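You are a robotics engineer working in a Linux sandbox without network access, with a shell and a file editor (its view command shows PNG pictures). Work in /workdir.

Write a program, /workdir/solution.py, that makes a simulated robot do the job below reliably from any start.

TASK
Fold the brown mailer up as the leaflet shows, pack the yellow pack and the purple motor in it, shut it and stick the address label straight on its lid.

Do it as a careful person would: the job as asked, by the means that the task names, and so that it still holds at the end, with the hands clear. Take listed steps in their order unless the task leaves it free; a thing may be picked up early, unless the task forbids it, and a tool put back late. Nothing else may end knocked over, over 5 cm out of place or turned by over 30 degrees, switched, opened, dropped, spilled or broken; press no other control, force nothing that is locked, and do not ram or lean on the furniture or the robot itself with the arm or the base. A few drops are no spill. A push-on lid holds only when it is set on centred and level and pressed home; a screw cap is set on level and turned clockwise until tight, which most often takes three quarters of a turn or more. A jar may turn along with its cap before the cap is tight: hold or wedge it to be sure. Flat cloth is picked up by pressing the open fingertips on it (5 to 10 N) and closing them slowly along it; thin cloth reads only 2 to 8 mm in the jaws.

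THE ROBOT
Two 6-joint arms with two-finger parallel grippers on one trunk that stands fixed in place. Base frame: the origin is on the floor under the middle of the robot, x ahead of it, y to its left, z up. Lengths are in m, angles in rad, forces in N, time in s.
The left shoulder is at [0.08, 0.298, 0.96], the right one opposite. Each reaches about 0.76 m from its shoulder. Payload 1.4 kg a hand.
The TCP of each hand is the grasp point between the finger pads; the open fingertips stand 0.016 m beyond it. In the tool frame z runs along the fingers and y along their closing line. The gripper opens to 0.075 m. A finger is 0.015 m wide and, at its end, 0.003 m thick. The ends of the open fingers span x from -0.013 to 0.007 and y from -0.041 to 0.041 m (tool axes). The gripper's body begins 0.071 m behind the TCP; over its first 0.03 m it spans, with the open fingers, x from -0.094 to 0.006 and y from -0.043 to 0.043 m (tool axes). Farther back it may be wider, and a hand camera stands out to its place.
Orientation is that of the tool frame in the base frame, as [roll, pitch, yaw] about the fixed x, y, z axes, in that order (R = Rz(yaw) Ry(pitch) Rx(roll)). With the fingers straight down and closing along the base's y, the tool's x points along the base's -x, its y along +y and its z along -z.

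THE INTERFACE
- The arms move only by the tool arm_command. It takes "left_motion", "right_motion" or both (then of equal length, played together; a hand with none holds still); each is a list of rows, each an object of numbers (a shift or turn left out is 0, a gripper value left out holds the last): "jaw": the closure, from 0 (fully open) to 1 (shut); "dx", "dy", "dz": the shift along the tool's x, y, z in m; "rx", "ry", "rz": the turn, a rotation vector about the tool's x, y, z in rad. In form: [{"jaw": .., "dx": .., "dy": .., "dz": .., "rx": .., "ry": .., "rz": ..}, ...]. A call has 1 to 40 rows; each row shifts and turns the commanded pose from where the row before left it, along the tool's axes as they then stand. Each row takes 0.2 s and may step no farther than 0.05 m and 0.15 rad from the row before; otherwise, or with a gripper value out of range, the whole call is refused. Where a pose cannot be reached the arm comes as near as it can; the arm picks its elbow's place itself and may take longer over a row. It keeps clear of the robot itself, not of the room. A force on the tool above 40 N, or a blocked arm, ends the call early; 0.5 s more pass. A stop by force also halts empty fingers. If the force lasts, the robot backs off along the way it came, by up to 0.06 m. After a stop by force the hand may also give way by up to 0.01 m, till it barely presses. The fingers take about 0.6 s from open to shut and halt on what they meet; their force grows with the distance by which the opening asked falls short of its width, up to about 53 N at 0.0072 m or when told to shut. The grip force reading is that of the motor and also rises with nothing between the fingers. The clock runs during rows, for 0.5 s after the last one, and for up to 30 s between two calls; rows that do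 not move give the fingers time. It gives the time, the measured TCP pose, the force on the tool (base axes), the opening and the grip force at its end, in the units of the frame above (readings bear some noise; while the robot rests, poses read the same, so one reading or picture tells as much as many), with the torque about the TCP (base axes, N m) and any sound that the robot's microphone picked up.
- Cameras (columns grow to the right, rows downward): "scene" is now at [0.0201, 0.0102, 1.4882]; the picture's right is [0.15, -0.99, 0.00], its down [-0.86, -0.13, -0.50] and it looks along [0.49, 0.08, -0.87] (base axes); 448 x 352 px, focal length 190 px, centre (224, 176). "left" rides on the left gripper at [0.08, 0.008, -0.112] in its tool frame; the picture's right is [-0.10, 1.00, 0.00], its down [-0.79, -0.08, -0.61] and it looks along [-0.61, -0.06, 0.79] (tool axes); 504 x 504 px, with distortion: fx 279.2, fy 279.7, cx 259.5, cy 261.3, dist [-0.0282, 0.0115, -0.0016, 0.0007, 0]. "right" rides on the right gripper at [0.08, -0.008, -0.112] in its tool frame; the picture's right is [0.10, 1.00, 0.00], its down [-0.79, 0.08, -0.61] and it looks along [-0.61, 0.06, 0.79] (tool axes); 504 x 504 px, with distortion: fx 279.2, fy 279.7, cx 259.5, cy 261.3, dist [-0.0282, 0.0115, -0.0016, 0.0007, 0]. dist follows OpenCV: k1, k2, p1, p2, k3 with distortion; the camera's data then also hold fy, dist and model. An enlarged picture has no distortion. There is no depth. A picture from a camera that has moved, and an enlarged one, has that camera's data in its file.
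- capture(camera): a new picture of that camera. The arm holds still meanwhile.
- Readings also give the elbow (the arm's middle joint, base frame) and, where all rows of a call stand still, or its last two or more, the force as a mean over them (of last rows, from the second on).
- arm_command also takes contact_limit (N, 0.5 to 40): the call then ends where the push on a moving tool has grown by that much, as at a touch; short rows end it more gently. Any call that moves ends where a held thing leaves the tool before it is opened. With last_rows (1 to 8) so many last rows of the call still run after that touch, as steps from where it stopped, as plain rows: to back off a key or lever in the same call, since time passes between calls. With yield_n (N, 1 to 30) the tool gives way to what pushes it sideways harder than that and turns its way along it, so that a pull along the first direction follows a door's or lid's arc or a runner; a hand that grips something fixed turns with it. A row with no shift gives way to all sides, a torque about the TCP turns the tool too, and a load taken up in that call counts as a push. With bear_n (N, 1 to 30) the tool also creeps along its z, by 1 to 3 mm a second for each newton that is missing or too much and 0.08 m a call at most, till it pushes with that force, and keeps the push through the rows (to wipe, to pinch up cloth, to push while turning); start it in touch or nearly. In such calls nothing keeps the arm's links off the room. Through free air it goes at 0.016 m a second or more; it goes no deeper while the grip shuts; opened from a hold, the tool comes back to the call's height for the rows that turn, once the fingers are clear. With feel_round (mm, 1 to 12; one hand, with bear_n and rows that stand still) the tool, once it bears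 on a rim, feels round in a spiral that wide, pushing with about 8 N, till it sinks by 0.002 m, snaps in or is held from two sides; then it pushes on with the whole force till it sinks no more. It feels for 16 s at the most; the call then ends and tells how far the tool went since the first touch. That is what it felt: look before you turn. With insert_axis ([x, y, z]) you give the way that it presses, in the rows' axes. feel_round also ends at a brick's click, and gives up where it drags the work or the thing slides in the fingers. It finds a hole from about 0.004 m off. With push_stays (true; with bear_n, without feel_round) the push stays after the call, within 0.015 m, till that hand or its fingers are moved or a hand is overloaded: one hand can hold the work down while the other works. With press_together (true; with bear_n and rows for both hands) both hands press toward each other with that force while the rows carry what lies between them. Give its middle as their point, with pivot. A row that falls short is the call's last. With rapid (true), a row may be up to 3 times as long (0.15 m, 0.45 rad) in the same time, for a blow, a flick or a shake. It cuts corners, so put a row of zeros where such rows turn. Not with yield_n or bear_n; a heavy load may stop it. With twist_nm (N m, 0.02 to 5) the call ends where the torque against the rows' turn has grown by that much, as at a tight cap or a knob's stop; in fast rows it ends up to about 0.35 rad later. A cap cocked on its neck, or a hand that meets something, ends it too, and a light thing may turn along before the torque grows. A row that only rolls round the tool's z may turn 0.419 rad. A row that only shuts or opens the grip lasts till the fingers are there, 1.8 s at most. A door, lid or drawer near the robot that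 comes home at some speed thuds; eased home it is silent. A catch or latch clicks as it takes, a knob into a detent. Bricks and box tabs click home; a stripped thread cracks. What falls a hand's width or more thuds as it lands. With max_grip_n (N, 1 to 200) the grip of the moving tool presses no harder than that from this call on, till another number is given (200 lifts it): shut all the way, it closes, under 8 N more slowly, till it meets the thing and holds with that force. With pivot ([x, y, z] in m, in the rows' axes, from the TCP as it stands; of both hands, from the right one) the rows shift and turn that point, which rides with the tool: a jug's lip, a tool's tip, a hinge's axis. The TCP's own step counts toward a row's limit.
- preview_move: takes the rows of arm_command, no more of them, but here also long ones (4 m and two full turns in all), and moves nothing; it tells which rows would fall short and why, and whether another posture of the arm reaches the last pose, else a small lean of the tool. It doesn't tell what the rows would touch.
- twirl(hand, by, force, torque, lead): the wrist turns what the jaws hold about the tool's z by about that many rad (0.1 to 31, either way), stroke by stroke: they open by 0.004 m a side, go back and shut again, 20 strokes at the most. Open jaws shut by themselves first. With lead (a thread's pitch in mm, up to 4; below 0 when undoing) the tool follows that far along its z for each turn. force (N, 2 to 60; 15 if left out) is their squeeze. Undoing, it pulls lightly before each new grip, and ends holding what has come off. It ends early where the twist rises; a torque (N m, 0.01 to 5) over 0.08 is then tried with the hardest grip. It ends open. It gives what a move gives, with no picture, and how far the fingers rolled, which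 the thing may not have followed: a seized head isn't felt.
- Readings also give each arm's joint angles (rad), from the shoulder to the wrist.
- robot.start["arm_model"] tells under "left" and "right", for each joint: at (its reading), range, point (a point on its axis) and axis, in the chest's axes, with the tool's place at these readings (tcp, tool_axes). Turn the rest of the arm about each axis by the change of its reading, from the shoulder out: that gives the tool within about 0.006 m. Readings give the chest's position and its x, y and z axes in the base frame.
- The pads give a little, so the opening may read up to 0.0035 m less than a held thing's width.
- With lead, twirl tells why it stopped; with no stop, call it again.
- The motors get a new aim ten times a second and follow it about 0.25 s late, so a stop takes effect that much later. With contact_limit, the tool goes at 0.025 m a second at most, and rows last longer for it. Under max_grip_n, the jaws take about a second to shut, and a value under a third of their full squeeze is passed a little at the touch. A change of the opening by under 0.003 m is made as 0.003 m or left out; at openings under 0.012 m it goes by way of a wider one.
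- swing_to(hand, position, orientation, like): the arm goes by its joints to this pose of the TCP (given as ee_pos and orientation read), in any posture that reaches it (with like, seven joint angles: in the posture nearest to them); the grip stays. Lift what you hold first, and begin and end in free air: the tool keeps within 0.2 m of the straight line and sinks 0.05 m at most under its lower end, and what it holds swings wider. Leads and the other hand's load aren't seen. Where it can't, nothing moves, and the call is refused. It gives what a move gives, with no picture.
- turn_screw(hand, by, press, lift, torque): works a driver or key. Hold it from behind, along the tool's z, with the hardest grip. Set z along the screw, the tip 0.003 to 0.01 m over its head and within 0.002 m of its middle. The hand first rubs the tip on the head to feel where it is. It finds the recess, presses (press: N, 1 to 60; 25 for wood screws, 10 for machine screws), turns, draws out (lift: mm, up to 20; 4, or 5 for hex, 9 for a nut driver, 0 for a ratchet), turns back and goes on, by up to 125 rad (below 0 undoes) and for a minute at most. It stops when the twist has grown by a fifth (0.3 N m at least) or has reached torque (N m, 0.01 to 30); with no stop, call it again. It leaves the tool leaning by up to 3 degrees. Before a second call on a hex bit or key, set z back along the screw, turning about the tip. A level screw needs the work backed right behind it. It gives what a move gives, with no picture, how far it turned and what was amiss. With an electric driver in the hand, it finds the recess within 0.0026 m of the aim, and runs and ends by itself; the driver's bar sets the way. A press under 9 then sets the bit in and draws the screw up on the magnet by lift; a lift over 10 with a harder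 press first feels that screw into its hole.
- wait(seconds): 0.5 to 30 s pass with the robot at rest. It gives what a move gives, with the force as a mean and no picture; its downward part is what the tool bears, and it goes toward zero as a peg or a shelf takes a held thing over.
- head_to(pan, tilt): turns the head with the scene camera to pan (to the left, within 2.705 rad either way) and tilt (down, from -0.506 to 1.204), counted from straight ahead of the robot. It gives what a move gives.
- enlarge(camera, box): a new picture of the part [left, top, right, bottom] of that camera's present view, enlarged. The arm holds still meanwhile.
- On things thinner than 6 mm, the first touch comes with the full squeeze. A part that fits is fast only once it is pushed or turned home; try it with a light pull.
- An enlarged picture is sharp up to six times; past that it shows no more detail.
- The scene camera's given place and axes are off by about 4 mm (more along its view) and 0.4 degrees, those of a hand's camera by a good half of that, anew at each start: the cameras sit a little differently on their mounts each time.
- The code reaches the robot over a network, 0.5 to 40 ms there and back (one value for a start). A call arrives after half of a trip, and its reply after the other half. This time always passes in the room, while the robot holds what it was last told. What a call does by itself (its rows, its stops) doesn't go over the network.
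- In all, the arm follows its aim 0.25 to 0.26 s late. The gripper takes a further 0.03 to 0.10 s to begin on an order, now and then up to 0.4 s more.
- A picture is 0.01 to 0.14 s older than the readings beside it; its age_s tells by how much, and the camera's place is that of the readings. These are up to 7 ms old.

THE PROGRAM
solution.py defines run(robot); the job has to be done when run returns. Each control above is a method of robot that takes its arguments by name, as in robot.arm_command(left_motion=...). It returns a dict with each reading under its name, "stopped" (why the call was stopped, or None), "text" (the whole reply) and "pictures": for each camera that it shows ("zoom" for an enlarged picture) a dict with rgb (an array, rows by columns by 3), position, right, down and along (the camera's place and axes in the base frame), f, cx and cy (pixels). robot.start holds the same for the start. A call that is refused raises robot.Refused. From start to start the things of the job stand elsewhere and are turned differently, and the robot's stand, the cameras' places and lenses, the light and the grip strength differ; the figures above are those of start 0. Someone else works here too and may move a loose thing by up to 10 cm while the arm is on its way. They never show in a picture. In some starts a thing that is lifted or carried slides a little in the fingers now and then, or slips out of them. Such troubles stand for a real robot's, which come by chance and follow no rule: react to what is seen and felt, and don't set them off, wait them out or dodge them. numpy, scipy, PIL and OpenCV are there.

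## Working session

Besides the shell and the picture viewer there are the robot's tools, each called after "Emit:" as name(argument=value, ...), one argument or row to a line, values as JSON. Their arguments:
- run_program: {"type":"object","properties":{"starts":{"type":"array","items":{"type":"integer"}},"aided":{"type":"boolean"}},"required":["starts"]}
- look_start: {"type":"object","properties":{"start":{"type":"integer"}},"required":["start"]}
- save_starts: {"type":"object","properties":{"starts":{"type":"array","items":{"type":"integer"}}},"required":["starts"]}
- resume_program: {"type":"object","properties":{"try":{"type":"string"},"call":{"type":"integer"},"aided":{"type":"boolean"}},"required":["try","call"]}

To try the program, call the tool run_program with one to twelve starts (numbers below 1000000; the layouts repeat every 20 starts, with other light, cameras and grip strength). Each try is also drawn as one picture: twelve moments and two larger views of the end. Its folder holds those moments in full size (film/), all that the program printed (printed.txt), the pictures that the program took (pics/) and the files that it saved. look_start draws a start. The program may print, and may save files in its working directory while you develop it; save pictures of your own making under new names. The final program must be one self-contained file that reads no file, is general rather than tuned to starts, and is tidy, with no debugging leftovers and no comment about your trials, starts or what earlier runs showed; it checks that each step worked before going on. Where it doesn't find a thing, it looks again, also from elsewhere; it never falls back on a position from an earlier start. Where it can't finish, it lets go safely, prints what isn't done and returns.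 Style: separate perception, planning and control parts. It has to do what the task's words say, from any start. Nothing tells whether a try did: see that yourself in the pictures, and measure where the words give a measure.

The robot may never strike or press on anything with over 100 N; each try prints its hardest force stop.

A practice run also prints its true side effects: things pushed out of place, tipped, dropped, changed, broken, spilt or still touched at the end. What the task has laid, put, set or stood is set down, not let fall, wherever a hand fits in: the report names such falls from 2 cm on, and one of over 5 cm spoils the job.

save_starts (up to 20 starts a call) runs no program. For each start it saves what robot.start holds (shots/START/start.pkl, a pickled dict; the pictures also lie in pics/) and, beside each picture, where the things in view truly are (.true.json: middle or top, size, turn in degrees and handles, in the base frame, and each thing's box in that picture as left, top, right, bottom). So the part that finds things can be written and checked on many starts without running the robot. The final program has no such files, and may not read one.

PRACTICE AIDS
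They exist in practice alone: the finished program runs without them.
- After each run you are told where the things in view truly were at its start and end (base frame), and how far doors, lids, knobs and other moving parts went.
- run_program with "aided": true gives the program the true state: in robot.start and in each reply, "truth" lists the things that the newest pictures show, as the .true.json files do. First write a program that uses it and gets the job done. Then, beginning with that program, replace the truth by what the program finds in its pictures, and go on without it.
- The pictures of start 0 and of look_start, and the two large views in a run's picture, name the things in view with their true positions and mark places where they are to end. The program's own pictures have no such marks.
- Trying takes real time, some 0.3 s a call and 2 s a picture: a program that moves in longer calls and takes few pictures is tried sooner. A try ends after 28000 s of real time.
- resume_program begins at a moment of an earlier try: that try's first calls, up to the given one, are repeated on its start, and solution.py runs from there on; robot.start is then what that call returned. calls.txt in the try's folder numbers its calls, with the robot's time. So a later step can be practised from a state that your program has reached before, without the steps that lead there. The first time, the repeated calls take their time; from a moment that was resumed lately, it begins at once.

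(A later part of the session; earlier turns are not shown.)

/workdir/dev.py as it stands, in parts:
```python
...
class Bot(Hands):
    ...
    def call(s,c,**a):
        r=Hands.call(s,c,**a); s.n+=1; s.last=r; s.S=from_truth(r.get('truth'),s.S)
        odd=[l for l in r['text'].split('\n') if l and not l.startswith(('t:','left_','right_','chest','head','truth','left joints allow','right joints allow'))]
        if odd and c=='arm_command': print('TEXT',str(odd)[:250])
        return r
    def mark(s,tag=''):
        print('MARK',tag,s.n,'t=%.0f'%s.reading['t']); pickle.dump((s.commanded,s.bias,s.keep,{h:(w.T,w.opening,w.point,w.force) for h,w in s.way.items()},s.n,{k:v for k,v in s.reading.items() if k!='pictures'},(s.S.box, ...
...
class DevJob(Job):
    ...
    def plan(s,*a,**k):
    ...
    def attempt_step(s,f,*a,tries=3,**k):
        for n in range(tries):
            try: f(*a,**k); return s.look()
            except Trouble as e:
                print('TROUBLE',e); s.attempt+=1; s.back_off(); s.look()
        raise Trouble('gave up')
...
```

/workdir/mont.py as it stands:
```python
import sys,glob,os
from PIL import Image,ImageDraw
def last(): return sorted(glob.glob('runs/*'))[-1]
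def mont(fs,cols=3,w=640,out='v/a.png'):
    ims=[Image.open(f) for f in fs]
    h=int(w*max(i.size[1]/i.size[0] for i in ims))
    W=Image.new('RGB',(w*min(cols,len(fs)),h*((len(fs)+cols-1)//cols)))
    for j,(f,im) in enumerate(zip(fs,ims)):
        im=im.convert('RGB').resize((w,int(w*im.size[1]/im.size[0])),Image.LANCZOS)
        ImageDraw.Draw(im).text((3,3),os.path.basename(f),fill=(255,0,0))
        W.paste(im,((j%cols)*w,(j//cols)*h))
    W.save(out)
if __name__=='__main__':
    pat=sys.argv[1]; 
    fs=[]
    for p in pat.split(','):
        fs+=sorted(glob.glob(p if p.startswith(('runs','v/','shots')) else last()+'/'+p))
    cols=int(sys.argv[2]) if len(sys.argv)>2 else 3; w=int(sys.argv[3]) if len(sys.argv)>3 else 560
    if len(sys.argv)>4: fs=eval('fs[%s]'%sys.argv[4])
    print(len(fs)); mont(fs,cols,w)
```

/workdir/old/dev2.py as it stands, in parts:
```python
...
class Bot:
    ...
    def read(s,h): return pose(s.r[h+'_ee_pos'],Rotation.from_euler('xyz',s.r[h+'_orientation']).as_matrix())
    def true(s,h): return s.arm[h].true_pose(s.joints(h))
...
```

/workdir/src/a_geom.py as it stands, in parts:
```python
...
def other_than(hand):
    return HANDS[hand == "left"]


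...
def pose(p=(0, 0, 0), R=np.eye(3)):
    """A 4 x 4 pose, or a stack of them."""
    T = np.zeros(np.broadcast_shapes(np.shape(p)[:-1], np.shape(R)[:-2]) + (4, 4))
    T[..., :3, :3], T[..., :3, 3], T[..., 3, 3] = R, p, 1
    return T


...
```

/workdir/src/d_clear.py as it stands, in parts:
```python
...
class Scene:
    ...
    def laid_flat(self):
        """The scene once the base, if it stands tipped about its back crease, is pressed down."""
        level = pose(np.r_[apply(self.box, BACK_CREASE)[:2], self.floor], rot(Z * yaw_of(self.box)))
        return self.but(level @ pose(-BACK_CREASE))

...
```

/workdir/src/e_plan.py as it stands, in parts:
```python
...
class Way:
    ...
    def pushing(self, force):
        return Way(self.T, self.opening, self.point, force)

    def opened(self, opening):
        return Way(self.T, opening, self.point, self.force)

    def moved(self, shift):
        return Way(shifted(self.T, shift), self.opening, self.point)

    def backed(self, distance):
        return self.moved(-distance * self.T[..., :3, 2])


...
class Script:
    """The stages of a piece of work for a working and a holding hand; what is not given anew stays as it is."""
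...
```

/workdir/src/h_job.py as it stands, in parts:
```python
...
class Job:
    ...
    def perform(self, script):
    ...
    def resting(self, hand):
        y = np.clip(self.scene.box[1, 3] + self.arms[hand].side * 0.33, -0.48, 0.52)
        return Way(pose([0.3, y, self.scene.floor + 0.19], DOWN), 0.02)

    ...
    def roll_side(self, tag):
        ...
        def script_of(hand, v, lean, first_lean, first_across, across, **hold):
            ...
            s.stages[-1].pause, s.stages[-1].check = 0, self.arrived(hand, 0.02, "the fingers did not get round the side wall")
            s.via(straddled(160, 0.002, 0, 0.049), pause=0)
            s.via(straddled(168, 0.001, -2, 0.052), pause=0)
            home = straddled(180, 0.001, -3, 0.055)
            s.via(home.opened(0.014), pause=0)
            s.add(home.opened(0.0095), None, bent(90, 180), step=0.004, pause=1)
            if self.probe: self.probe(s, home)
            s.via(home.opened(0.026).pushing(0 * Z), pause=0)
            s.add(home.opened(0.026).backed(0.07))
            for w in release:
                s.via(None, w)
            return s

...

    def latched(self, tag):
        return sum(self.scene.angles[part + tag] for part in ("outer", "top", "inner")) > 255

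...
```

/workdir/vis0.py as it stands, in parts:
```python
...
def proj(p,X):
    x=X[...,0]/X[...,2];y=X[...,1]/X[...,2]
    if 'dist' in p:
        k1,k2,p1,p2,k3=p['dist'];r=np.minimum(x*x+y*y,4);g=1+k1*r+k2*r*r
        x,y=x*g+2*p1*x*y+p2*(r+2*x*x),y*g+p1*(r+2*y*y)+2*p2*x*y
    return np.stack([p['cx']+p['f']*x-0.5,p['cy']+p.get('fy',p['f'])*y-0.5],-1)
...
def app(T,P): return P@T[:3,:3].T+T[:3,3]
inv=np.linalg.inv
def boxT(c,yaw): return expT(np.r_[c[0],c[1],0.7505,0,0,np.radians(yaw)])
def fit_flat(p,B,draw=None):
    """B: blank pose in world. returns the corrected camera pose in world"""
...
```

View /workdir/v/a.png

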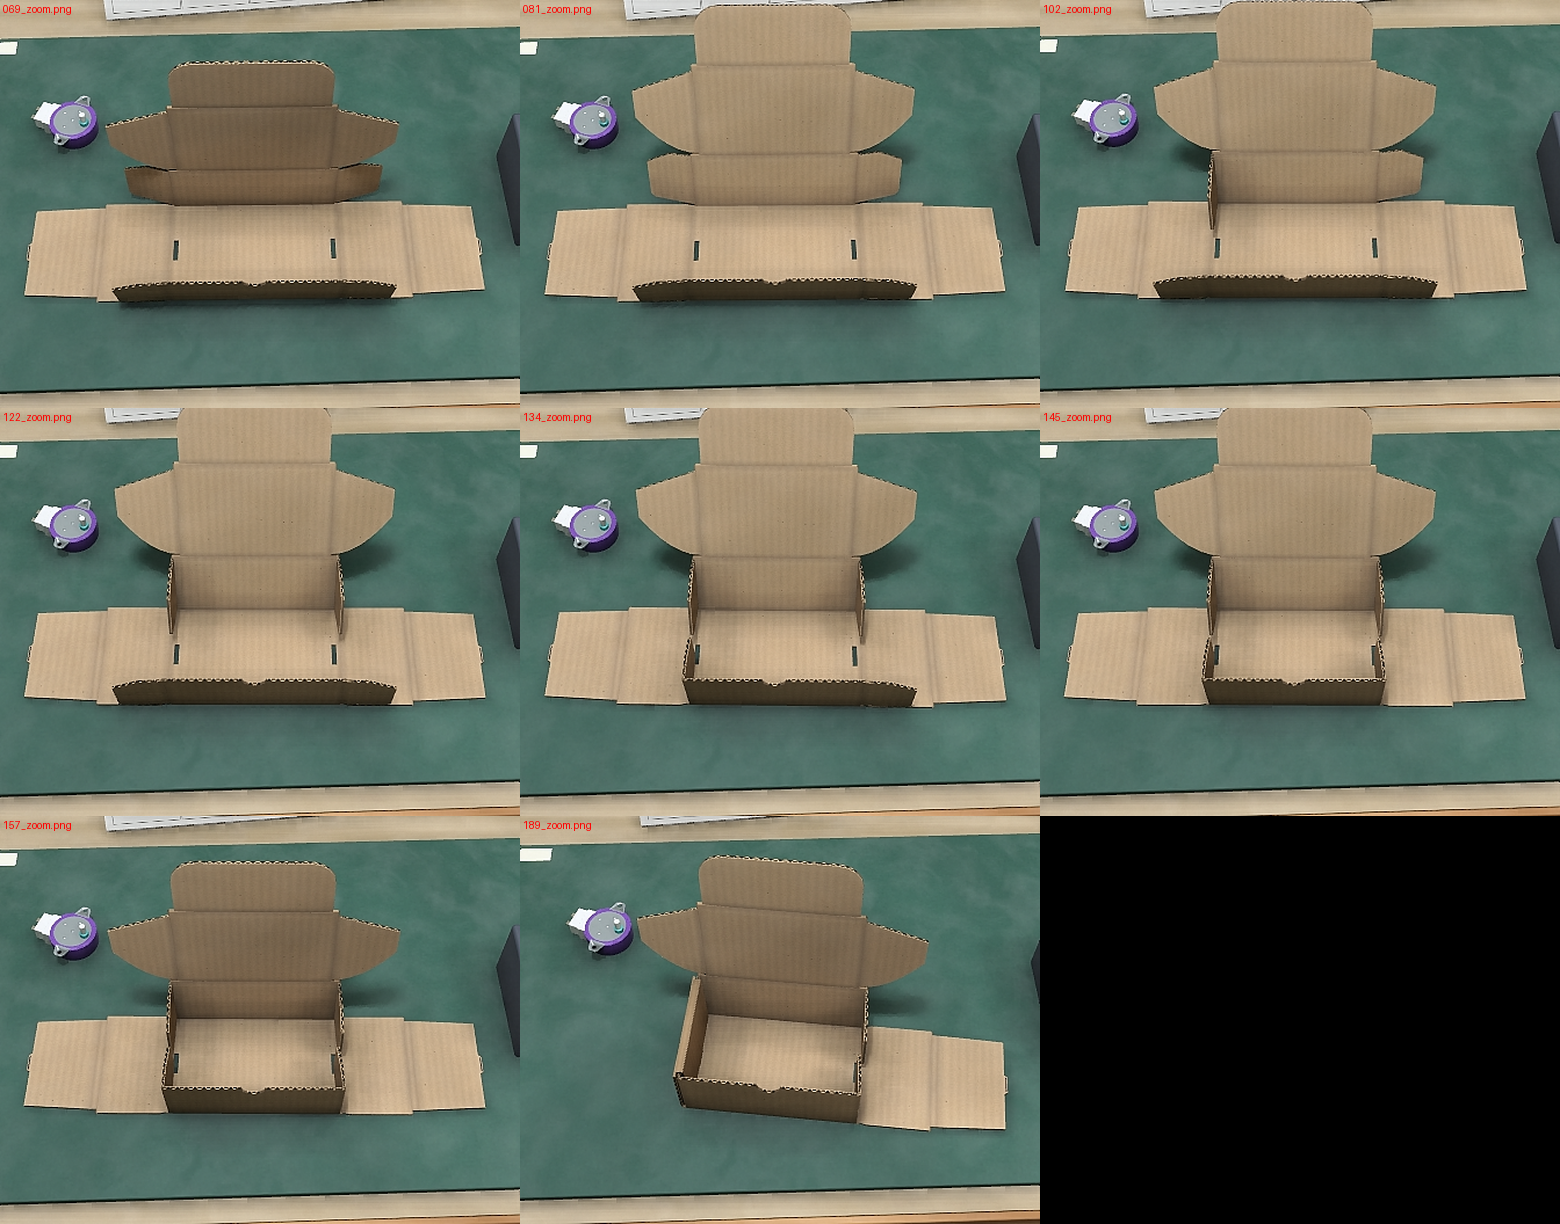

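```bash
cd /workdir && python3 - <<'E'
s=open('dev.py').read()
s=s.replace("""if odd and c=='arm_command': print('TEXT',str(odd)[:250])""","""if odd and c in('arm_command','wait'): print('TEXT',c,str(odd)[:250])
        if re.search('click|thud|sound',r['text']): print('SOUND',c,[l for l in r['text'].split('\\n') if re.search('click|thud|sound',l)])""")
open('dev.py','w').write(s)
s=open('src/h_job.py').read()
s=s.replace("s.add(home.opened(0.026).backed(0.07))","s.add(home.opened(0.026).backed(0.095))")
s=s.replace('''    def latched(self, tag):''','''    def seat_side(self, tag):
        """Presses on the top of a rolled side wall, which sends its tab right home."""
        scene, side = self.scene.laid_flat(), 1 if tag == "R" else -1

        def script_of(hand, v, tilt, flip):
            R = aim(90, tilt, 90 + 90 * np.sign(flip))
            on = way(scene.box, vec(side * 0.079, v, 0.068), R)
            s = Script(hand, scene, [part + tag for part in ("outer", "top", "inner", "front_ear", "back_ear")])
            s.add(on.moved(0.03 * Z), self.resting(other_than(hand)))
            s.add(on.moved(0.003 * Z), step=0.012, pause=0)
            for force in (4, 8, 12):
                s.via(on.pushing(-force * Z), pause=1)
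            s.via(on)
            s.via(on.moved(0.04 * Z))
            return s

        self.perform(self.plan("seat the side wall", script_of, lambda hand: dict(v=(-0.02, 0.0), tilt=(0, 25), flip=(-1, 1)),
                               lambda v, tilt, **_: 0.1 * abs(v) + 1e-4 * tilt, [HANDS[side > 0]]))

    def latched(self, tag):''')
open('src/h_job.py','w').write(s)
E
cat > solution.py <<'E'
exec(open('/workdir/dev.py').read())
def run(robot):
    j=DevJob(robot,3); j.probe=None
    j.watch='back front outerL topL innerL'
    j.attempt_step(j.seat_side,'L',tries=1); print(list(j.b.reading))
    B=j.scene.box
    j.attempt_step(j.carry,pose([0.44,0.03,0.7505],rot(Z*rad(-88))),tries=1); j.b.mark()
    j.watch='back front outerR topR innerR'
    j.attempt_step(j.roll_side,'R',tries=1); j.b.mark(); 
    j.attempt_step(j.seat_side,'R',tries=1); j.b.mark(); print(j.b.sounds)
E
python3 dry.py 3 runs/062_start3/mark_3_36*.pkl | cut -c1-200
```

```text
/workdir/runs/062_start3/mark_3_365.70.pkl 365.7
plan seat the side wall left v=0 tilt=0 flip=-0.852 room 19 cost 0 0.8s
['stopped', 'text', 't', 'left_ee_pos', 'left_orientation', 'left_wrist_force', 'left_moment', 'left_opening', 'left_grip_force', 'left_joint angles', 'left_elbow', 'right_ee_pos', 'right_orientation'
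plan move the mailer left u=0.028 skew=-0.0227 flip=0.639 room 19 cost 1 5.1s
MARK  172 t=389
NO PLAN roll the side wall right v=0.000495 lean=30.2 first_lean=1.43 first_across=46.2 across=35.4 hold_u=0.0485 hold_skew=-24.4 hold_flip=1 -0.012230775319039822
TROUBLE no room to roll the side wallTraceback (most recent call last):
  File "/workdir/dry.py", line 30, in <module>
    runpy.run_path('/workdir/solution.py')['run'](m); print('dry ok t=%.0f'%m.r['t'])
    ~~~~~~~~~~~~~~~~~~~~~~~~~~~~~~~~~~~~~~~~~~~~~^^^
  File "/workdir/solution.py", line 9, in run
    j.attempt_step(j.roll_side,'R',tries=1); j.b.mark();
    ~~~~~~~~~~~~~~^^^^^^^^^^^^^^^^^^^^^^^^^
  File "<string>", line 98, in attempt_step
<run_path>.Trouble: gave up
```

```bash
cd /workdir && sed -i 's/\[0.44,0.03,0.7505\],rot(Z\*rad(-88))/[0.42,0.065,0.7505],rot(Z*rad(-88))/' solution.py && python3 dry.py 3 runs/062_start3/mark_3_36*.pkl | cut -c1-200
```

```text
/workdir/runs/062_start3/mark_3_365.70.pkl 365.7
plan seat the side wall left v=0 tilt=0 flip=-0.852 room 19 cost 0 0.8s
['stopped', 'text', 't', 'left_ee_pos', 'left_orientation', 'left_wrist_force', 'left_moment', 'left_opening', 'left_grip_force', 'left_joint angles', 'left_elbow', 'right_ee_pos', 'right_orientation'
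plan move the mailer left u=0.028 skew=-0.0227 flip=0.639 room 19 cost 1 5.6s
MARK  172 t=389
NO PLAN roll the side wall right v=-0.0111 lean=22.4 first_lean=9.46 first_across=45 across=32.7 hold_u=0.0407 hold_skew=-26.9 hold_flip=0.53 -0.011806285940110683
TROUBLE no room to roll the side wallTraceback (most recent call last):
  File "/workdir/dry.py", line 30, in <module>
    runpy.run_path('/workdir/solution.py')['run'](m); print('dry ok t=%.0f'%m.r['t'])
    ~~~~~~~~~~~~~~~~~~~~~~~~~~~~~~~~~~~~~~~~~~~~~^^^
  File "/workdir/solution.py", line 9, in run
    j.attempt_step(j.roll_side,'R',tries=1); j.b.mark();
    ~~~~~~~~~~~~~~^^^^^^^^^^^^^^^^^^^^^^^^^
  File "<string>", line 98, in attempt_step
<run_path>.Trouble: gave up
```

```bash
cd /workdir && WHY=1 python3 dry.py 3 runs/062_start3/mark_3_36*.pkl 2>&1 | sed -n '/NO PLAN/,$p' | cut -c1-200 | head -24
```

```text
NO PLAN roll the side wall right v=-0.0111 lean=22.4 first_lean=9.46 first_across=45 across=32.7 hold_u=0.0407 hold_skew=-26.9 hold_flip=0.53 -0.011806285940110683
    0 r sl0.48/0.48 all-0 fl52 tr123 feeder-0 | l sl0.39/0.39 all64 fl99 tr148 tuck64 arms 220/215
    1 r sl0.48/0.48 all-0 fl52 tr123 feeder-0 | l sl0.51/0.51 all25 fl59 tr144 topL25 arms 188/193
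    5 r sl0.48/0.48 all-12 fl32 tr121 feeder-12 | l sl0.42/0.42 all18 fl80 tr144 front18 arms 223/218
    6 r sl0.50/0.50 all8 fl32 tr120 feeder8 | l sl0.42/0.42 all18 fl80 tr144 front18 arms 195/190
    7 r sl0.51/0.48 all21 fl54 tr123 innerR21 | l sl0.51/0.52 all18 fl59 tr139 front18 arms 165/153
    9 r sl0.52/0.49 all23 fl67 tr125 innerR23 | l sl0.51/0.56 all18 fl59 tr119 front18 arms 135/139
    10 r sl0.59/0.57 all34 fl71 tr123 innerR34 | l sl0.51/0.56 all18 fl59 tr119 front18 arms 108/120
    11 r sl0.53/0.53 all39 fl87 tr116 innerR39 | l sl0.51/0.56 all18 fl59 tr119 front18 arms 83/93
    12 r sl0.50/0.50 all40 fl94 tr107 innerR40 | l sl0.51/0.56 all18 fl59 tr119 front18 arms 61/62
    13 r sl0.55/0.56 all33 fl84 tr96 tuck33 | l sl0.51/0.56 all18 fl59 tr119 front18 arms 45/42
    14 r sl0.61/0.62 all24 fl67 tr87 tuck24 | l sl0.51/0.56 all18 fl59 tr119 front18 arms 39/43
    15 r sl0.65/0.67 all18 fl53 tr83 tuck18 | l sl0.51/0.56 all18 fl59 tr119 front18 arms 36/48
    16 r sl0.70/0.72 all17 fl56 tr84 wingR17 | l sl0.51/0.56 all18 fl59 tr119 front18 arms 33/43
    17 r sl0.77/0.79 all16 fl49 tr83 wingR16 | l sl0.51/0.56 all18 fl59 tr119 front18 arms 24/34
    18 r sl0.84/0.85 all16 fl41 tr82 wingR16 | l sl0.51/0.56 all18 fl59 tr119 front18 arms 19/24
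    22 r sl0.90/0.91 all11 fl27 tr83 outerR11 | l sl0.51/0.56 all18 fl59 tr119 front18 arms 9/12
    24 r sl0.67/0.67 all47 fl115 tr83 tuck47 | l sl0.51/0.56 all18 fl59 tr119 front18 arms 25/31
TROUBLE no room to roll the side wall
Traceback (most recent call last):
  File "/workdir/dry.py", line 30, in <module>
    runpy.run_path('/workdir/solution.py')['run'](m); print('dry ok t=%.0f'%m.r['t'])
    ~~~~~~~~~~~~~~~~~~~~~~~~~~~~~~~~~~~~~~~~~~~~~^^^
  File "/workdir/solution.py", line 9, in run
```

```bash
cd /workdir && sed -i 's/\[0.42,0.065,0.7505\]/[0.42,0.095,0.7505]/' solution.py && python3 dry.py 3 runs/062_start3/mark_3_36*.pkl 2>&1| cut -c1-200 | tail -5
```

```text
MARK  189 t=415
plan seat the side wall right v=0 tilt=4.11 flip=-0.91 room 18 cost 0 0.9s
MARK  200 t=427
[]
dry ok t=427
```

Emit:
resume_program(
  try="062_start3",
  call=153,
  aided=true,
)

```text
start 3: the program ran to its end; ended at 464 s after 49 calls; force stops 0; side effects: none; picture: runs/063_start3/film.png
truly, at the start (base frame, m): brown mailer middle [0.415, -0.01, 0.75], turned -90.0 degrees; yellow pack middle [0.58, 0.354, 0.762], turned -41.0 degrees; brown mailer inside top [0.419, -0.01, 0.752], turned -90.0 degrees; purple motor middle [0.569, 0.187, 0.767], turned 68.0 degrees; address label middle [0.418, -0.325, 0.824], turned -90.0 degrees; brown mailer left inner wall middle [0.415, 0.177, 0.75], turned to -0.0 degrees (shut 90.0, open 0.0); brown mailer left wall top middle [0.415, 0.142, 0.75], turned to -0.0 degrees (shut 90.0, open 0.0); brown mailer right front ear middle [0.332, -0.113, 0.75], turned to -0.0 degrees (shut 90.0, open 0.0); brown mailer left front ear middle [0.332, 0.093, 0.75], turned to -0.0 degrees (shut 90.0, open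 0.0); brown mailer left outer wall middle [0.415, 0.106, 0.75], turned to -0.0 degrees (shut 90.0, open 0.0); brown mailer right wall top middle [0.415, -0.162, 0.75], turned to -0.0 degrees (shut 90.0, open 0.0); brown mailer right outer wall middle [0.415, -0.126, 0.75], turned to 0.0 degrees (shut 90.0, open 0.0); brown mailer right inner wall middle [0.415, -0.197, 0.75], turned to -0.0 degrees (shut 90.0, open 0.0); brown mailer front wall middle [0.331, -0.01, 0.75], turned to 0.0 degrees (shut 90.0, open 0.0); brown mailer left back ear middle [0.498, 0.093, 0.75], turned to 0.0 degrees (shut 90.0, open 0.0); brown mailer right back ear middle [0.498, -0.113, 0.75], turned to 0.0 degrees (shut 90.0, open 0.0)
truly, at the end (base frame, m): brown mailer middle [0.414, 0.095, 0.75], turned -88.0 degrees; yellow pack middle [0.58, 0.354, 0.762], turned -41.0 degrees; brown mailer inside top [0.418, 0.095, 0.752], turned -88.0 degrees; address label middle [0.418, -0.325, 0.824], turned -90.0 degrees; label feeder middle [0.461, -0.325, 0.786], turned -90.0 degrees; brown mailer left lid wing middle [0.471, 0.193, 0.865], turned to 0.2 degrees (shut 90.0, open 0.0); brown mailer left wall top middle [0.412, 0.175, 0.817], turned to 70.2 degrees (shut 90.0, open 0.0); brown mailer right wall top middle [0.417, 0.015, 0.817], turned to 69.9 degrees (shut 90.0, open 0.0); brown mailer right lid wing middle [0.478, 0.001, 0.865], turned to -0.5 degrees (shut 90.0, open 0.0); brown mailer left front ear middle [0.382, 0.174, 0.782], turned to 89.4 degrees (shut 90.0, open 0.0); brown mailer left outer wall middle [0.411, 0.178, 0.783], turned to 89.6 degrees (shut 90.0, open 0.0); brown mailer right outer wall middle [0.417, 0.012, 0.783], turned to 89.8 degrees (shut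 90.0, open 0.0); brown mailer left inner wall middle [0.412, 0.17, 0.786], turned to 105.4 degrees (shut 90.0, open 0.0); brown mailer right inner wall middle [0.417, 0.019, 0.786], turned to 108.3 degrees (shut 90.0, open 0.0); brown mailer left back ear middle [0.443, 0.176, 0.783], turned to 89.4 degrees (shut 90.0, open 0.0); parcel board middle [0.49, -0.01, 0.744], turned -90.0 degrees
truly, parts that move: brown mailer left inner wall turns from 90 (shut) to 0 (open) degrees: -0 at the start, -0 to 109.6 on the way, 105.4 at the end; brown mailer left wall top turns from 90 (shut) to 0 (open) degrees: -0 at the start, -0.3 to 98.1 on the way, 70.2 at the end; brown mailer right front ear turns from 90 (shut) to 0 (open) degrees: -0 at the start, -1.1 to 167.7 on the way, 89.5 at the end; brown mailer left front ear turns from 90 (shut) to 0 (open) degrees: -0 at the start, -1.1 to 163.7 on the way, 89.4 at the end; brown mailer left outer wall turns from 90 (shut) to 0 (open) degrees: -0 at the start, -0 to 90.4 on the way, 89.6 at the end; brown mailer right wall top turns from 90 (shut) to 0 (open) degrees: -0 at the start, -0 to 97.5 on the way, 69.9 at the end; brown mailer right outer wall turns from 90 (shut) to 0 (open) degrees: 0 at the start, 0 to 90.3 on the way, 89.8 at the end; brown mailer right inner wall turns from 90 (shut) to 0 (open) degrees: -0 at the start, -0 to 109.6 on the way, 108.3 at the end
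1, 13] r err[-2, -1, -3] F[-1, -1, 1]
7 o3/11 back=85 front=89 innerR=8 outerR=20 topR=8 | 414 96 -88.0 t0 l err[-3, -3, -1] F[-2, -2, 3] r err[-2, -3, -2] F[1, 3, -2]
8 o2/11 back=85 front=89 innerR=8 outerR=20 topR=8 | 414 96 -88.0 t0 l err[-2, -3, -1] F[-2, 0, 11] r err[-1, -3, -2] F[1, 0, -1]
18 o2/36 back=86 front=89 innerR=54 outerR=89 topR=98 | 414 96 -88.0 t0 l err[-2, -3, -1] F[-1, -1, 14] r err[-4, -2, -2] F[1, -2, 2]
19 o2/30 back=86 front=89 innerR=62 outerR=89 topR=98 | 414 96 -88.0 t0 l err[-2, -3, -1] F[-1, 0, 12] r err[-4, -2, -2] F[-1, 1, 1]
TEXT arm_command ['stopped in row 1 (right hand): the held thing left the tool; the commanded pose is now the measured one']
20 o2/22 back=86 front=89 innerR=90 outerR=89 topR=79 | 414 95 -88.0 t0 l err[-1, -2, -1] F[1, 0, 12] r err[-2, -4, -3] F[-2, 1, 0]
TEXT arm_command ['stopped in row 1 (right hand): the held thing left the tool; the commanded pose is now the measured one']
21 o2/12 back=86 front=89 innerR=108 outerR=90 topR=70 | 415 95 -88.0 t0 l err[-1, -1, -1] F[-1, 0, 13] r err[-3, -3, 1] F[-1, -1, 2]
22 o2/9 back=86 front=89 innerR=110 outerR=90 topR=70 | 415 95 -88.0 t0 l err[-1, -2, -1] F[-1, -1, 15] r err[-2, -2, 1] F[0, 0, 2]
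23 o2/25 back=86 front=89 innerR=109 outerR=90 topR=70 | 415 95 -88.0 t0 l err[-1, -1, -1] F[-2, 0, 16] r err[0, -3, -1] F[3, -2, 0]
28 o30/25 back=86 front=89 innerR=109 outerR=90 topR=70 | 414 95 -88.0 t0 l err[-2, -3, -3] F[0, 0, -1] r err[1, -2, -4] F[-1, 1, -1]
look t=445 back=86 beL=89 beR=90 front=89 feL=90 feR=90 innerL=106 innerR=109 outerL=90 outerR=90 topL=70 topR=70 | 414 95 -88.0 t0
MARK  191 t=445
plan seat the side wall right v=0 tilt=4.56 flip=-0.846 room 18 cost 0 1.1s
1 o20/0 back=86 front=89 innerR=109 outerR=90 topR=70 | 414 95 -88.0 t0 l err[0, -1, 1] F[1, 0, 0] r err[-1, 0, 1] F[1, -1, -1]
2 o20/0 back=86 front=89 innerR=109 outerR=90 topR=70 | 414 95 -88.0 t0 l err[0, -1, 1] F[1, -1, 0] r err[-1, -2, 0] F[-1, 1, 5]
3 o20/0 back=86 front=88 innerR=108 outerR=90 topR=70 | 414 95 -88.0 t0 l err[0, -1, 1] F[0, -1, 0] r err[-1, -2, 0] F[1, -1, 8]
4 o20/0 back=86 front=88 innerR=108 outerR=90 topR=70 | 414 95 -88.0 t0 l err[0, -1, 1] F[1, -1, 0] r err[-2, -2, 0] F[0, -1, 11]
6 o20/0 back=86 front=88 innerR=108 outerR=90 topR=70 | 414 95 -88.0 t0 l err[0, -1, 1] F[1, -1, 0] r err[1, -2, -4] F[-3, 4, 0]
look t=464 back=86 beL=89 beR=90 front=88 feL=89 feR=90 innerL=105 innerR=108 outerL=90 outerR=90 topL=70 topR=70 | 414 95 -88.0 t0
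MARK  202 t=464
[]
```

```bash
cd /workdir && head -16 runs/063_start3/printed.txt | cut -c1-330; python3 mont.py 'pics/*zoom.png' 2 780; grep -rl "click" runs/*/printed.txt | head
```

```text
/workdir/runs/062_start3/mark_3_365.70.pkl 365.7
plan seat the side wall left v=0 tilt=0 flip=-0.852 room 19 cost 0 0.9s
1 o0/20 back=86 front=88 innerL=109 outerL=90 topL=70 | 404 2 -98.0 t0 l err[-1, 0, 1] F[0, 0, 1] r err[2, 0, 0] F[0, 1, 1]
2 o0/20 back=86 front=88 innerL=109 outerL=90 topL=70 | 404 2 -98.0 t0 l err[-1, 0, 2] F[0, 0, 6] r err[2, 0, 0] F[0, 0, 0]
3 o0/20 back=86 front=88 innerL=108 outerL=90 topL=70 | 404 2 -98.0 t0 l err[-1, 0, 1] F[0, 0, 10] r err[2, 0, 0] F[0, -1, 0]
4 o0/20 back=86 front=88 innerL=108 outerL=90 topL=70 | 404 2 -98.0 t0 l err[-1, 0, 1] F[-1, -1, 13] r err[2, 0, 0] F[0, 0, 1]
6 o0/20 back=86 front=88 innerL=108 outerL=90 topL=70 | 404 2 -98.0 t0 l err[-1, -1, -4] F[0, -1, 0] r err[2, 0, 0] F[0, 0, 0]
look t=383 back=86 beL=90 beR=87 front=88 feL=90 feR=93 innerL=108 outerL=90 topL=70 | 404 2 -98.0 t0
['stopped', 'text', 't', 'left_ee_pos', 'left_orientation', 'left_wrist_force', 'left_moment', 'left_opening', 'left_grip_force', 'left_joint angles', 'left_elbow', 'right_ee_pos', 'right_orientation', 'right_wrist_force', 'right_moment', 'right_opening', 'right_grip_force', 'right_joint angles', 'right_elbow', "left joints allo
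plan move the mailer left u=0.028 skew=-0.0227 flip=0.639 room 19 cost 1 5.6s
1 o30/20 back=86 front=88 innerL=108 outerL=90 topL=70 | 404 2 -98.0 t0 l err[0, -2, 3] F[-1, 0, 0] r err[2, 0, 0] F[0, 0, 0]
2 o3/20 back=85 front=88 innerL=108 outerL=90 topL=70 | 403 2 -98.0 t0 l err[-1, -1, 2] F[0, 0, 0] r err[2, 0, 0] F[0, 0, 0]
7 o3/20 back=85 front=88 innerL=108 outerL=90 topL=70 | 418 93 -88.0 t0 l err[0, -1, 2] F[1, 0, 0] r err[2, 0, 0] F[1, 0, 0]
9 o30/20 back=85 front=88 innerL=108 outerL=90 topL=70 | 418 93 -88.0 t0 l err[-1, -2, -3] F[-2, -3, -1] r err[2, 0, 0] F[1, 1, 0]
look t=403 back=85 beL=90 beR=87 front=88 feL=90 feR=93 innerL=108 outerL=90 topL=70 | 418 93 -88.0 t0
MARK  172 t=403
5
```

View /workdir/v/a.png

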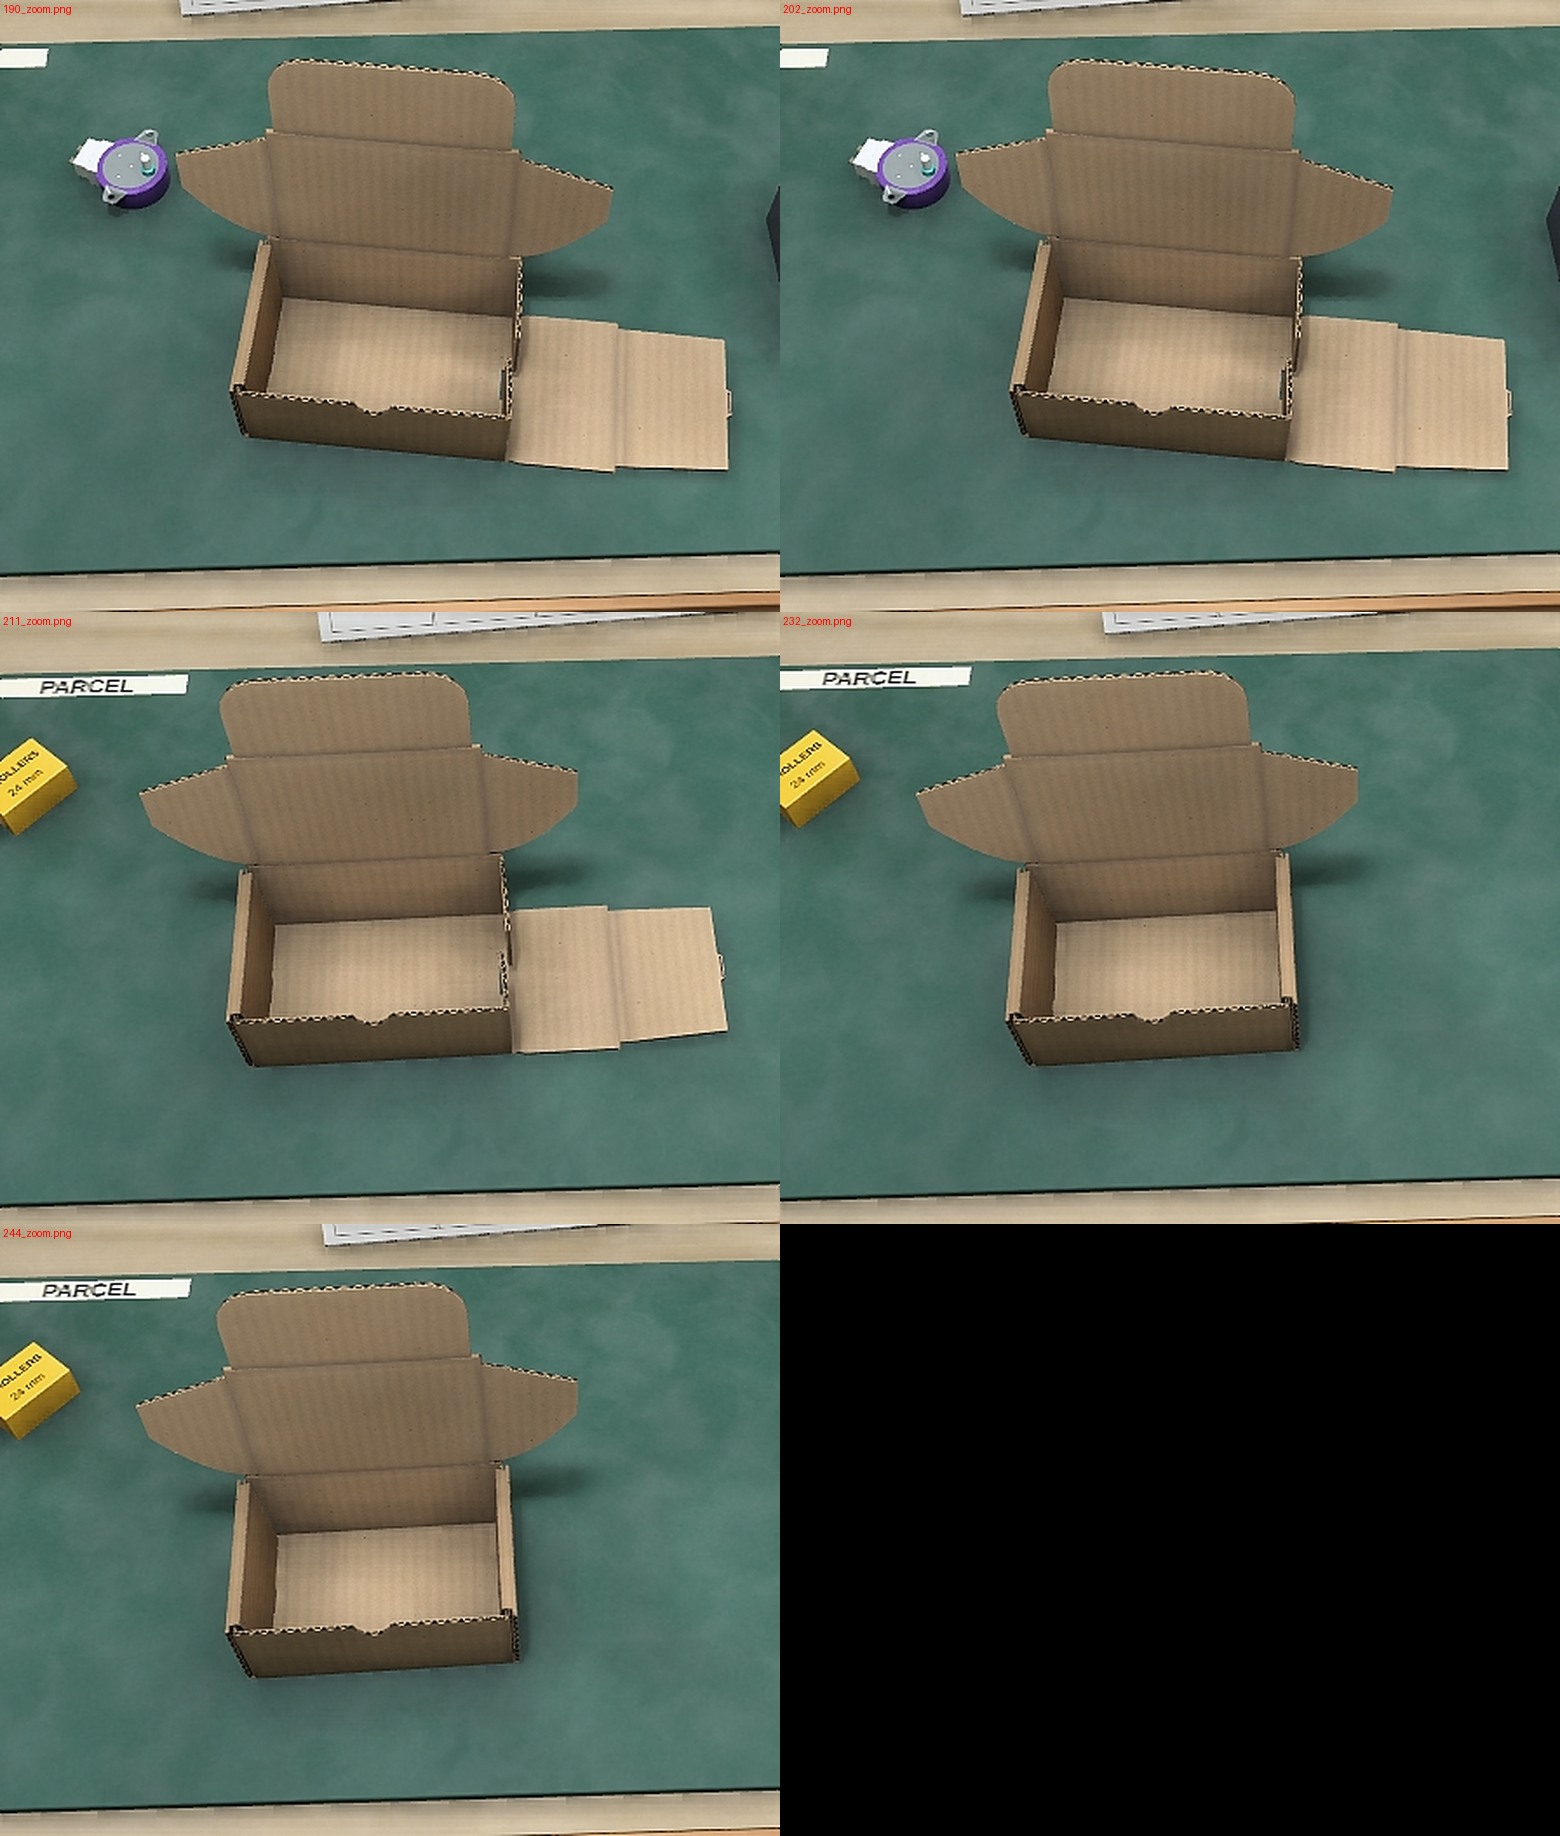

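```bash
cd /workdir
grep -n "keys\|\['stopped'" runs/063_start3/printed.txt | cut -c300-900; grep -il "thud\|sound" runs/*/printed.txt; ls runs/012_start3/pics | head -30; python3 - <<'E'
import json
d=json.load(open('shots/3/pics/000_scene.true.json'))
for t in (d if isinstance(d,list) else d.get('things')):
    if 'left' in t['name'] or t['name'] in('brown mailer','address label'): print({k:v for k,v in t.items() if k!='box'})
E
sed -n 1,80p vis0.py
```

```text
 'right_elbow', "left joints allow a turn about the tool's z of", 'chest position', 'chest axes', 'head pan, tilt', 'truth', 'pictures']
runs/055_start3/printed.txt
runs/056_start3/printed.txt
runs/057_start3/printed.txt
000_left.json
000_left.png
000_right.json
000_right.png
000_scene.json
000_scene.png
004_left.json
004_left.png
008_left.json
008_left.png
011_left.json
011_left.png
014_left.json
014_left.png
018_left.json
018_left.png
021_left.json
021_left.png
024_left.json
024_left.png
028_left.json
028_left.png
031_left.json
031_left.png
034_left.json
034_left.png
038_left.json
038_left.png
041_left.json
041_left.png
{'name': 'brown mailer', 'centre': [0.415, -0.01, 0.75], 'size': [0.166, 0.103, 0.003], 'yaw': -90.0, 'tilt': 0, 'foot_top_z': [0.749, 0.752]}
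{'name': 'address label', 'centre': [0.418, -0.325, 0.824], 'size': [0.06, 0.08, 0.0], 'yaw': -90.0, 'tilt': 0, 'foot_top_z': [0.823, 0.825]}
{'name': 'brown mailer left inner wall', 'centre': [0.415, 0.177, 0.75], 'handles': [[0.415, 0.201, 0.75]], 'moves': 'turns', 'axis': [1.0, 0.0, 0.0], 'pivot': [0.415, 0.145, 0.75], 'now': -0.0, 'shut_open': [90.0, 0.0]}
{'name': 'brown mailer left wall top', 'centre': [0.415, 0.142, 0.75], 'moves': 'turns', 'axis': [1.0, 0.0, 0.0], 'pivot': [0.415, 0.138, 0.75], 'now': -0.0, 'shut_open': [90.0, 0.0]}
{'name': 'brown mailer left front ear', 'centre': [0.332, 0.093, 0.75], 'handles': [[0.336, 0.109, 0.75]], 'moves': 'turns', 'axis': [1.0, 0.0, 0.0], 'pivot': [0.33, 0.07, 0.75], 'now': -0.0, 'shut_open': [90.0, 0.0]}
{'name': 'brown mailer left outer wall', 'centre': [0.415, 0.106, 0.75], 'moves': 'turns', 'axis': [1.0, 0.0, 0.0], 'pivot': [0.415, 0.073, 0.75], 'now': -0.0, 'shut_open': [90.0, 0.0]}
{'name': 'brown mailer left back ear', 'centre': [0.498, 0.093, 0.75], 'handles': [[0.494, 0.109, 0.75]], 'moves': 'turns', 'axis': [1.0, 0.0, 0.0], 'pivot': [0.5, 0.07, 0.75], 'now': 0.0, 'shut_open': [90.0, 0.0]}
import numpy as np, cv2
from scipy.spatial.transform import Rotation as Ro
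from scipy.ndimage import map_coordinates
HALF=[[(0.010,-0.1165),(0.080,-0.1165)],[(0.083,-0.1135),(0.103,-0.1135),(0.1272,-0.099),(0.1272,-0.058)],[(0.130,-0.053),(0.148,-0.053)],[(0.150,-0.049),(0.2182,-0.0455),(0.2182,-0.012)],[(0.2182,0.012),(0.2182,0.0455),(0.150,0.049)],[(0.148,0.053),(0.130,0.053)],[(0.1272,0.058),(0.1272,0.099),(0.103,0.1135)],[(0.128,0.162),(0.128,0.19),(0.0728,0.209)],[(0.068,0.218),(0.067,0.255)],[(0.05,0.275),(0,0.275)]]
def samples(step=0.004):
    P=[];N=[]
    for ch in HALF:
        for a,b in zip(ch[:-1],ch[1:]):
            a=np.array(a);b=np.array(b);L=np.linalg.norm(b-a);n=max(1,int(L/step)); t=(b-a)/L
            for k in range(n):
                p=a+(b-a)*(k+.5)/n
                for s in(1,-1): P.append([s*p[0],p[1],0.0015]);N.append([s*t[1],-t[0],0])
    return np.array(P),np.array(N)
SP,SN=samples()
def proj(p,X):
    x=X[...,0]/X[...,2];y=X[...,1]/X[...,2]
    if 'dist' in p:
        k1,k2,p1,p2,k3=p['dist'];r=np.minimum(x*x+y*y,4);g=1+k1*r+k2*r*r
        x,y=x*g+2*p1*x*y+p2*(r+2*x*x),y*g+p1*(r+2*y*y)+2*p2*x*y
    return np.stack([p['cx']+p['f']*x-0.5,p['cy']+p.get('fy',p['f'])*y-0.5],-1)
def camT(p):
    T=np.eye(4);T[:3,:3]=Ro.from_matrix(np.array([p['right'],p['down'],p['along']]).T).as_matrix();T[:3,3]=p['position'];return T
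def expT(x):
    T=np.eye(4);T[:3,:3]=Ro.from_rotvec(x[3:]).as_matrix();T[:3,3]=x[:3];return T
def logT(T): return np.r_[T[:3,3],Ro.from_matrix(T[:3,:3]).as_rotvec()]
def app(T,P): return P@T[:3,:3].T+T[:3,3]
inv=np.linalg.inv
def boxT(c,yaw): return expT(np.r_[c[0],c[1],0.7505,0,0,np.radians(yaw)])
def fit_flat(p,B,draw=None):
    """B: blank pose in world. returns the corrected camera pose in world"""
    C0=camT(p); im=cv2.GaussianBlur(p['rgb'].astype('f4'),(0,0),0.6)
    rg=(im[...,0]-im[...,1])/(im[...,0]+im[...,1]+10); h,w=rg.shape
    x=np.zeros(6); sig=np.r_[[0.02]*3,[0.08]*3]
    f=lambda x,P: proj(p,app(inv(C0@expT(x))@B,P))
    for L in (36,24,14,8,5,3,3):
        uv=f(x,SP); t=f(x,SP+np.cross([0,0,1],SN)*1e-3)-uv; n=np.c_[t[:,1],-t[:,0]]; n/=np.linalg.norm(n,axis=1)[:,None]
        n*=np.sign(((f(x,SP+SN*1e-3)-uv)*n).sum(1))[:,None]
        s=np.arange(-L-6,L+6.1,0.5); Q=uv[:,None]+n[:,None]*s[:,None]
        red=map_coordinates(im[...,0],[Q[...,1],Q[...,0]],order=1,cval=np.nan); col=map_coordinates(rg,[Q[...,1],Q[...,0]],order=1,cval=np.nan)
        g=np.nan_to_num(red[:,11:-13]-red[:,13:-11]); ok=(col[:,6:-18]>0.035)&(col[:,24:]<-0.05)
        g=g*ok; sc=g*np.exp(-(s[12:-12]/L)**2); k=np.clip(sc.argmax(1),1,g.shape[1]-2); i=np.arange(len(k))
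        a,b,c=g[i,k-1],g[i,k],g[i,k+1]; d=s[12:-12][k]+0.5*np.clip(0.5*(a-c)/(a-2*b+c-1e-6),-1,1)
        m=(b>8)&(app(inv(C0@expT(x))@B,SP)[:,2]>0.03); tgt=uv+n*d[:,None]
        for it in range(4):
            u=f(x,SP[m]); r=((tgt[m]-u)*n[m]).sum(1)
            J=np.stack([((f(x+e*1e-5,SP[m])-u)*n[m]).sum(1)/1e-5 for e in np.eye(6)],1)
            W=1/(1+(r/(L/4))**2)/(L/3)**2
            x=x+np.linalg.solve(J.T@(J*W[:,None])+np.diag(1/sig**2),J.T@(W*r)-x/sig**2)
    if draw is not None:
        o=p['rgb'][...,::-1].copy()
        for q,mm in zip(f(x,SP),m):
            if abs(q).max()<2000: cv2.circle(o,tuple(np.int32(q*16)),12,(255,0,255) if mm else (255,255,0),-1,cv2.LINE_AA,4)
        draw.append(o)
    R=np.full(len(SP),np.nan);R[m]=r
    return C0@expT(x),R
```

```bash
cd /workdir && grep -i -h "thud\|sound" runs/05[567]*/printed.txt | cut -c1-200 | head -5; cat > /tmp/rect.py <<'E'
import sys; sys.path.insert(0,'/workdir')
from vis0 import *
import pickle
d=pickle.load(open('runs/012_start3/cal.pkl','rb'))
print(type(d),len(d)); 
x=d[0]; print(type(x), [type(a) for a in x] if isinstance(x,(list,tuple)) else list(x))
E
python3 /tmp/rect.py; cat t2.py | head -40
```

```text
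    j.attempt_step(j.roll_side,'R',not j.latched('L'),tries=1); j.b.mark(); print(j.b.sounds)
    j.attempt_step(j.roll_side,'L',True,tries=1); j.b.mark(); print(j.b.sounds)
    j.attempt_step(j.roll_side,'L',tries=1); j.b.mark(); print(j.b.sounds)
<class 'tuple'> 3
<class 'dict'> ['stopped', 'text', 't', 'left_ee_pos', 'left_orientation', 'left_wrist_force', 'left_moment', 'left_opening', 'left_grip_force', 'left_joint angles', 'left_elbow', 'right_ee_pos', 'right_orientation', 'right_wrist_force', 'right_moment', 'right_opening', 'right_grip_force', 'right_joint angles', 'right_elbow', 'chest position', 'chest axes', 'head pan, tilt', 'truth', 'pictures', 'arm_model']
from vis0 import *
from kin import *
import pickle,sys
from scipy.optimize import least_squares
np.set_printoptions(precision=2,suppress=True,linewidth=200)
IX=[0,1,3,4,5,6]
MASS=[0,1.4,1.0,0.45,0.4,0.75]
def grav(K,q):
    p,R,P,A=K.fk(q,True)
    com=[P[0],(P[1]+P[2])/2,(P[2]+P[3])/2,(P[3]+P[4])/2,P[5],p+R@[-0.044,0,-0.09]]
    return np.array([sum(A[j]@np.cross(com[i]-P[j],[0,0,-9.81*MASS[i]]) for i in range(j,6)) for j in range(6)])
for run in ['012_start3','012_start9']:
    start,truth,data=pickle.load(open(f'runs/{run}/cal.pkl','rb'))
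    m=truth['brown mailer']; B=boxT(m['centre'],m['yaw'])
    for h in ['left','right']:
        K=Kin(start,h); D=[]
        for d in data:
            if d['h']!=h: continue
            C,r=fit_flat(d['pic'],B)
            if np.isfinite(r).sum()<110 or np.nanmedian(abs(r))>0.3: continue
            q=np.array(d['joint angles'])[IX]; E=expT(np.r_[d['ee_pos'],Ro.from_euler('xyz',d['orientation']).as_rotvec()])
            Et=C@inv(camT(d['pic']))@E
            p,R=K.fk(q); D.append((q,E,Et,grav(K,q),np.linalg.norm(p-E[:3,3]),d['qc']))
        def T(q):
            p,R=K.fk(q); X=np.eye(4);X[:3,:3]=R;X[:3,3]=p;return X
        def res(x,mode):
            out=[]
            for q,E,Et,g,_,qc in D:
                dq=x[:6].copy()
                if mode>=1: dq+=x[18:24]*g
                if mode>=2: dq+=x[24:30]*np.tanh(g/0.05)
                if mode>=3: dq+=x[30:36]*(q-q.mean()*0)
                P=expT(x[6:12])@T(q+dq)@inv(T(q))@E@expT(x[12:18])
                out+=[(P-Et)[:3,3]*1000,np.degrees(logT(P@inv(Et))[3:])*3]
            return np.r_[np.concatenate(out),x/np.r_[[0.05]*6,[0.001]*3,[0.01]*3,[0.002]*3,[0.005]*3,[0.02]*18]]
        print(run,h,len(D),'fk err',max(d[4] for d in D),'raw',np.sqrt((res(np.zeros(36),0)[:-36].reshape(-1,6)**2).mean(0)))
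        for mode in range(4):
            s=least_squares(res,np.zeros(36),args=(mode,),x_scale=0.01,loss='soft_l1'); x=s.x
            print('  ',mode,'rms',np.sqrt((s.fun[:-36].reshape(-1,6)**2).mean(0)),'off',np.degrees(x[:6]),'mount',1000*x[12:15],np.degrees(x[15:18]),*[np.degrees(x[18+6*k:24+6*k]) for k in range(mode)])
```

```bash
cd /workdir && cat > /tmp/rect.py <<'E'
import sys; sys.path.insert(0,'/workdir')
from vis0 import *
import pickle
start,truth,data=pickle.load(open('runs/012_start3/cal.pkl','rb'))
m=truth['brown mailer']; B=boxT(m['centre'],m['yaw'])
out=[];acc={}
for d in data:
    C,r=fit_flat(d['pic'],B)
    if np.isfinite(r).sum()<110 or np.nanmedian(abs(r))>0.3: continue
    for nm,(u0,u1) in dict(slotL=(-0.09,-0.06),slotR=(0.06,0.09),tabL=(-0.235,-0.205),tabR=(0.205,0.235)).items():
        U,V=np.meshgrid(np.linspace(u0,u1,301),np.linspace(0.02,-0.02,401))
        P=app(inv(C)@B,np.stack([U,V,U*0+0.0015],-1)); uv=proj(d['pic'],P)
        if P[...,2].min()<0.03 or uv.min()<0 or uv.max()>503: continue
        im=cv2.remap(d['pic']['rgb'],uv[...,0].astype('f4'),uv[...,1].astype('f4'),cv2.INTER_CUBIC)
        cam=app(inv(B),C[:3,3][None])[0]
        acc.setdefault(nm,[]).append((np.hypot(cam[0]-(u0+u1)/2,0)/cam[2]+P[...,2].mean(),im,cam))
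rows=[]
for nm,l in acc.items():
    l.sort(key=lambda a:a[0]); row=[]
    for _,im,cam in l[:3]:
        im=im.copy()
        for k in range(0,301,10): cv2.line(im,(k,0),(k,20 if k%50==0 else 8),(255,255,0),1)
        cv2.putText(im,nm+str((cam*1000).astype(int)),(5,390),0,0.5,(255,255,255)); row.append(im)
    rows.append(np.vstack(row[:2]))
cv2.imwrite('v/a.png',np.hstack(rows)[...,::-1])
E
python3 /tmp/rect.py
```

```text
(no output)
```

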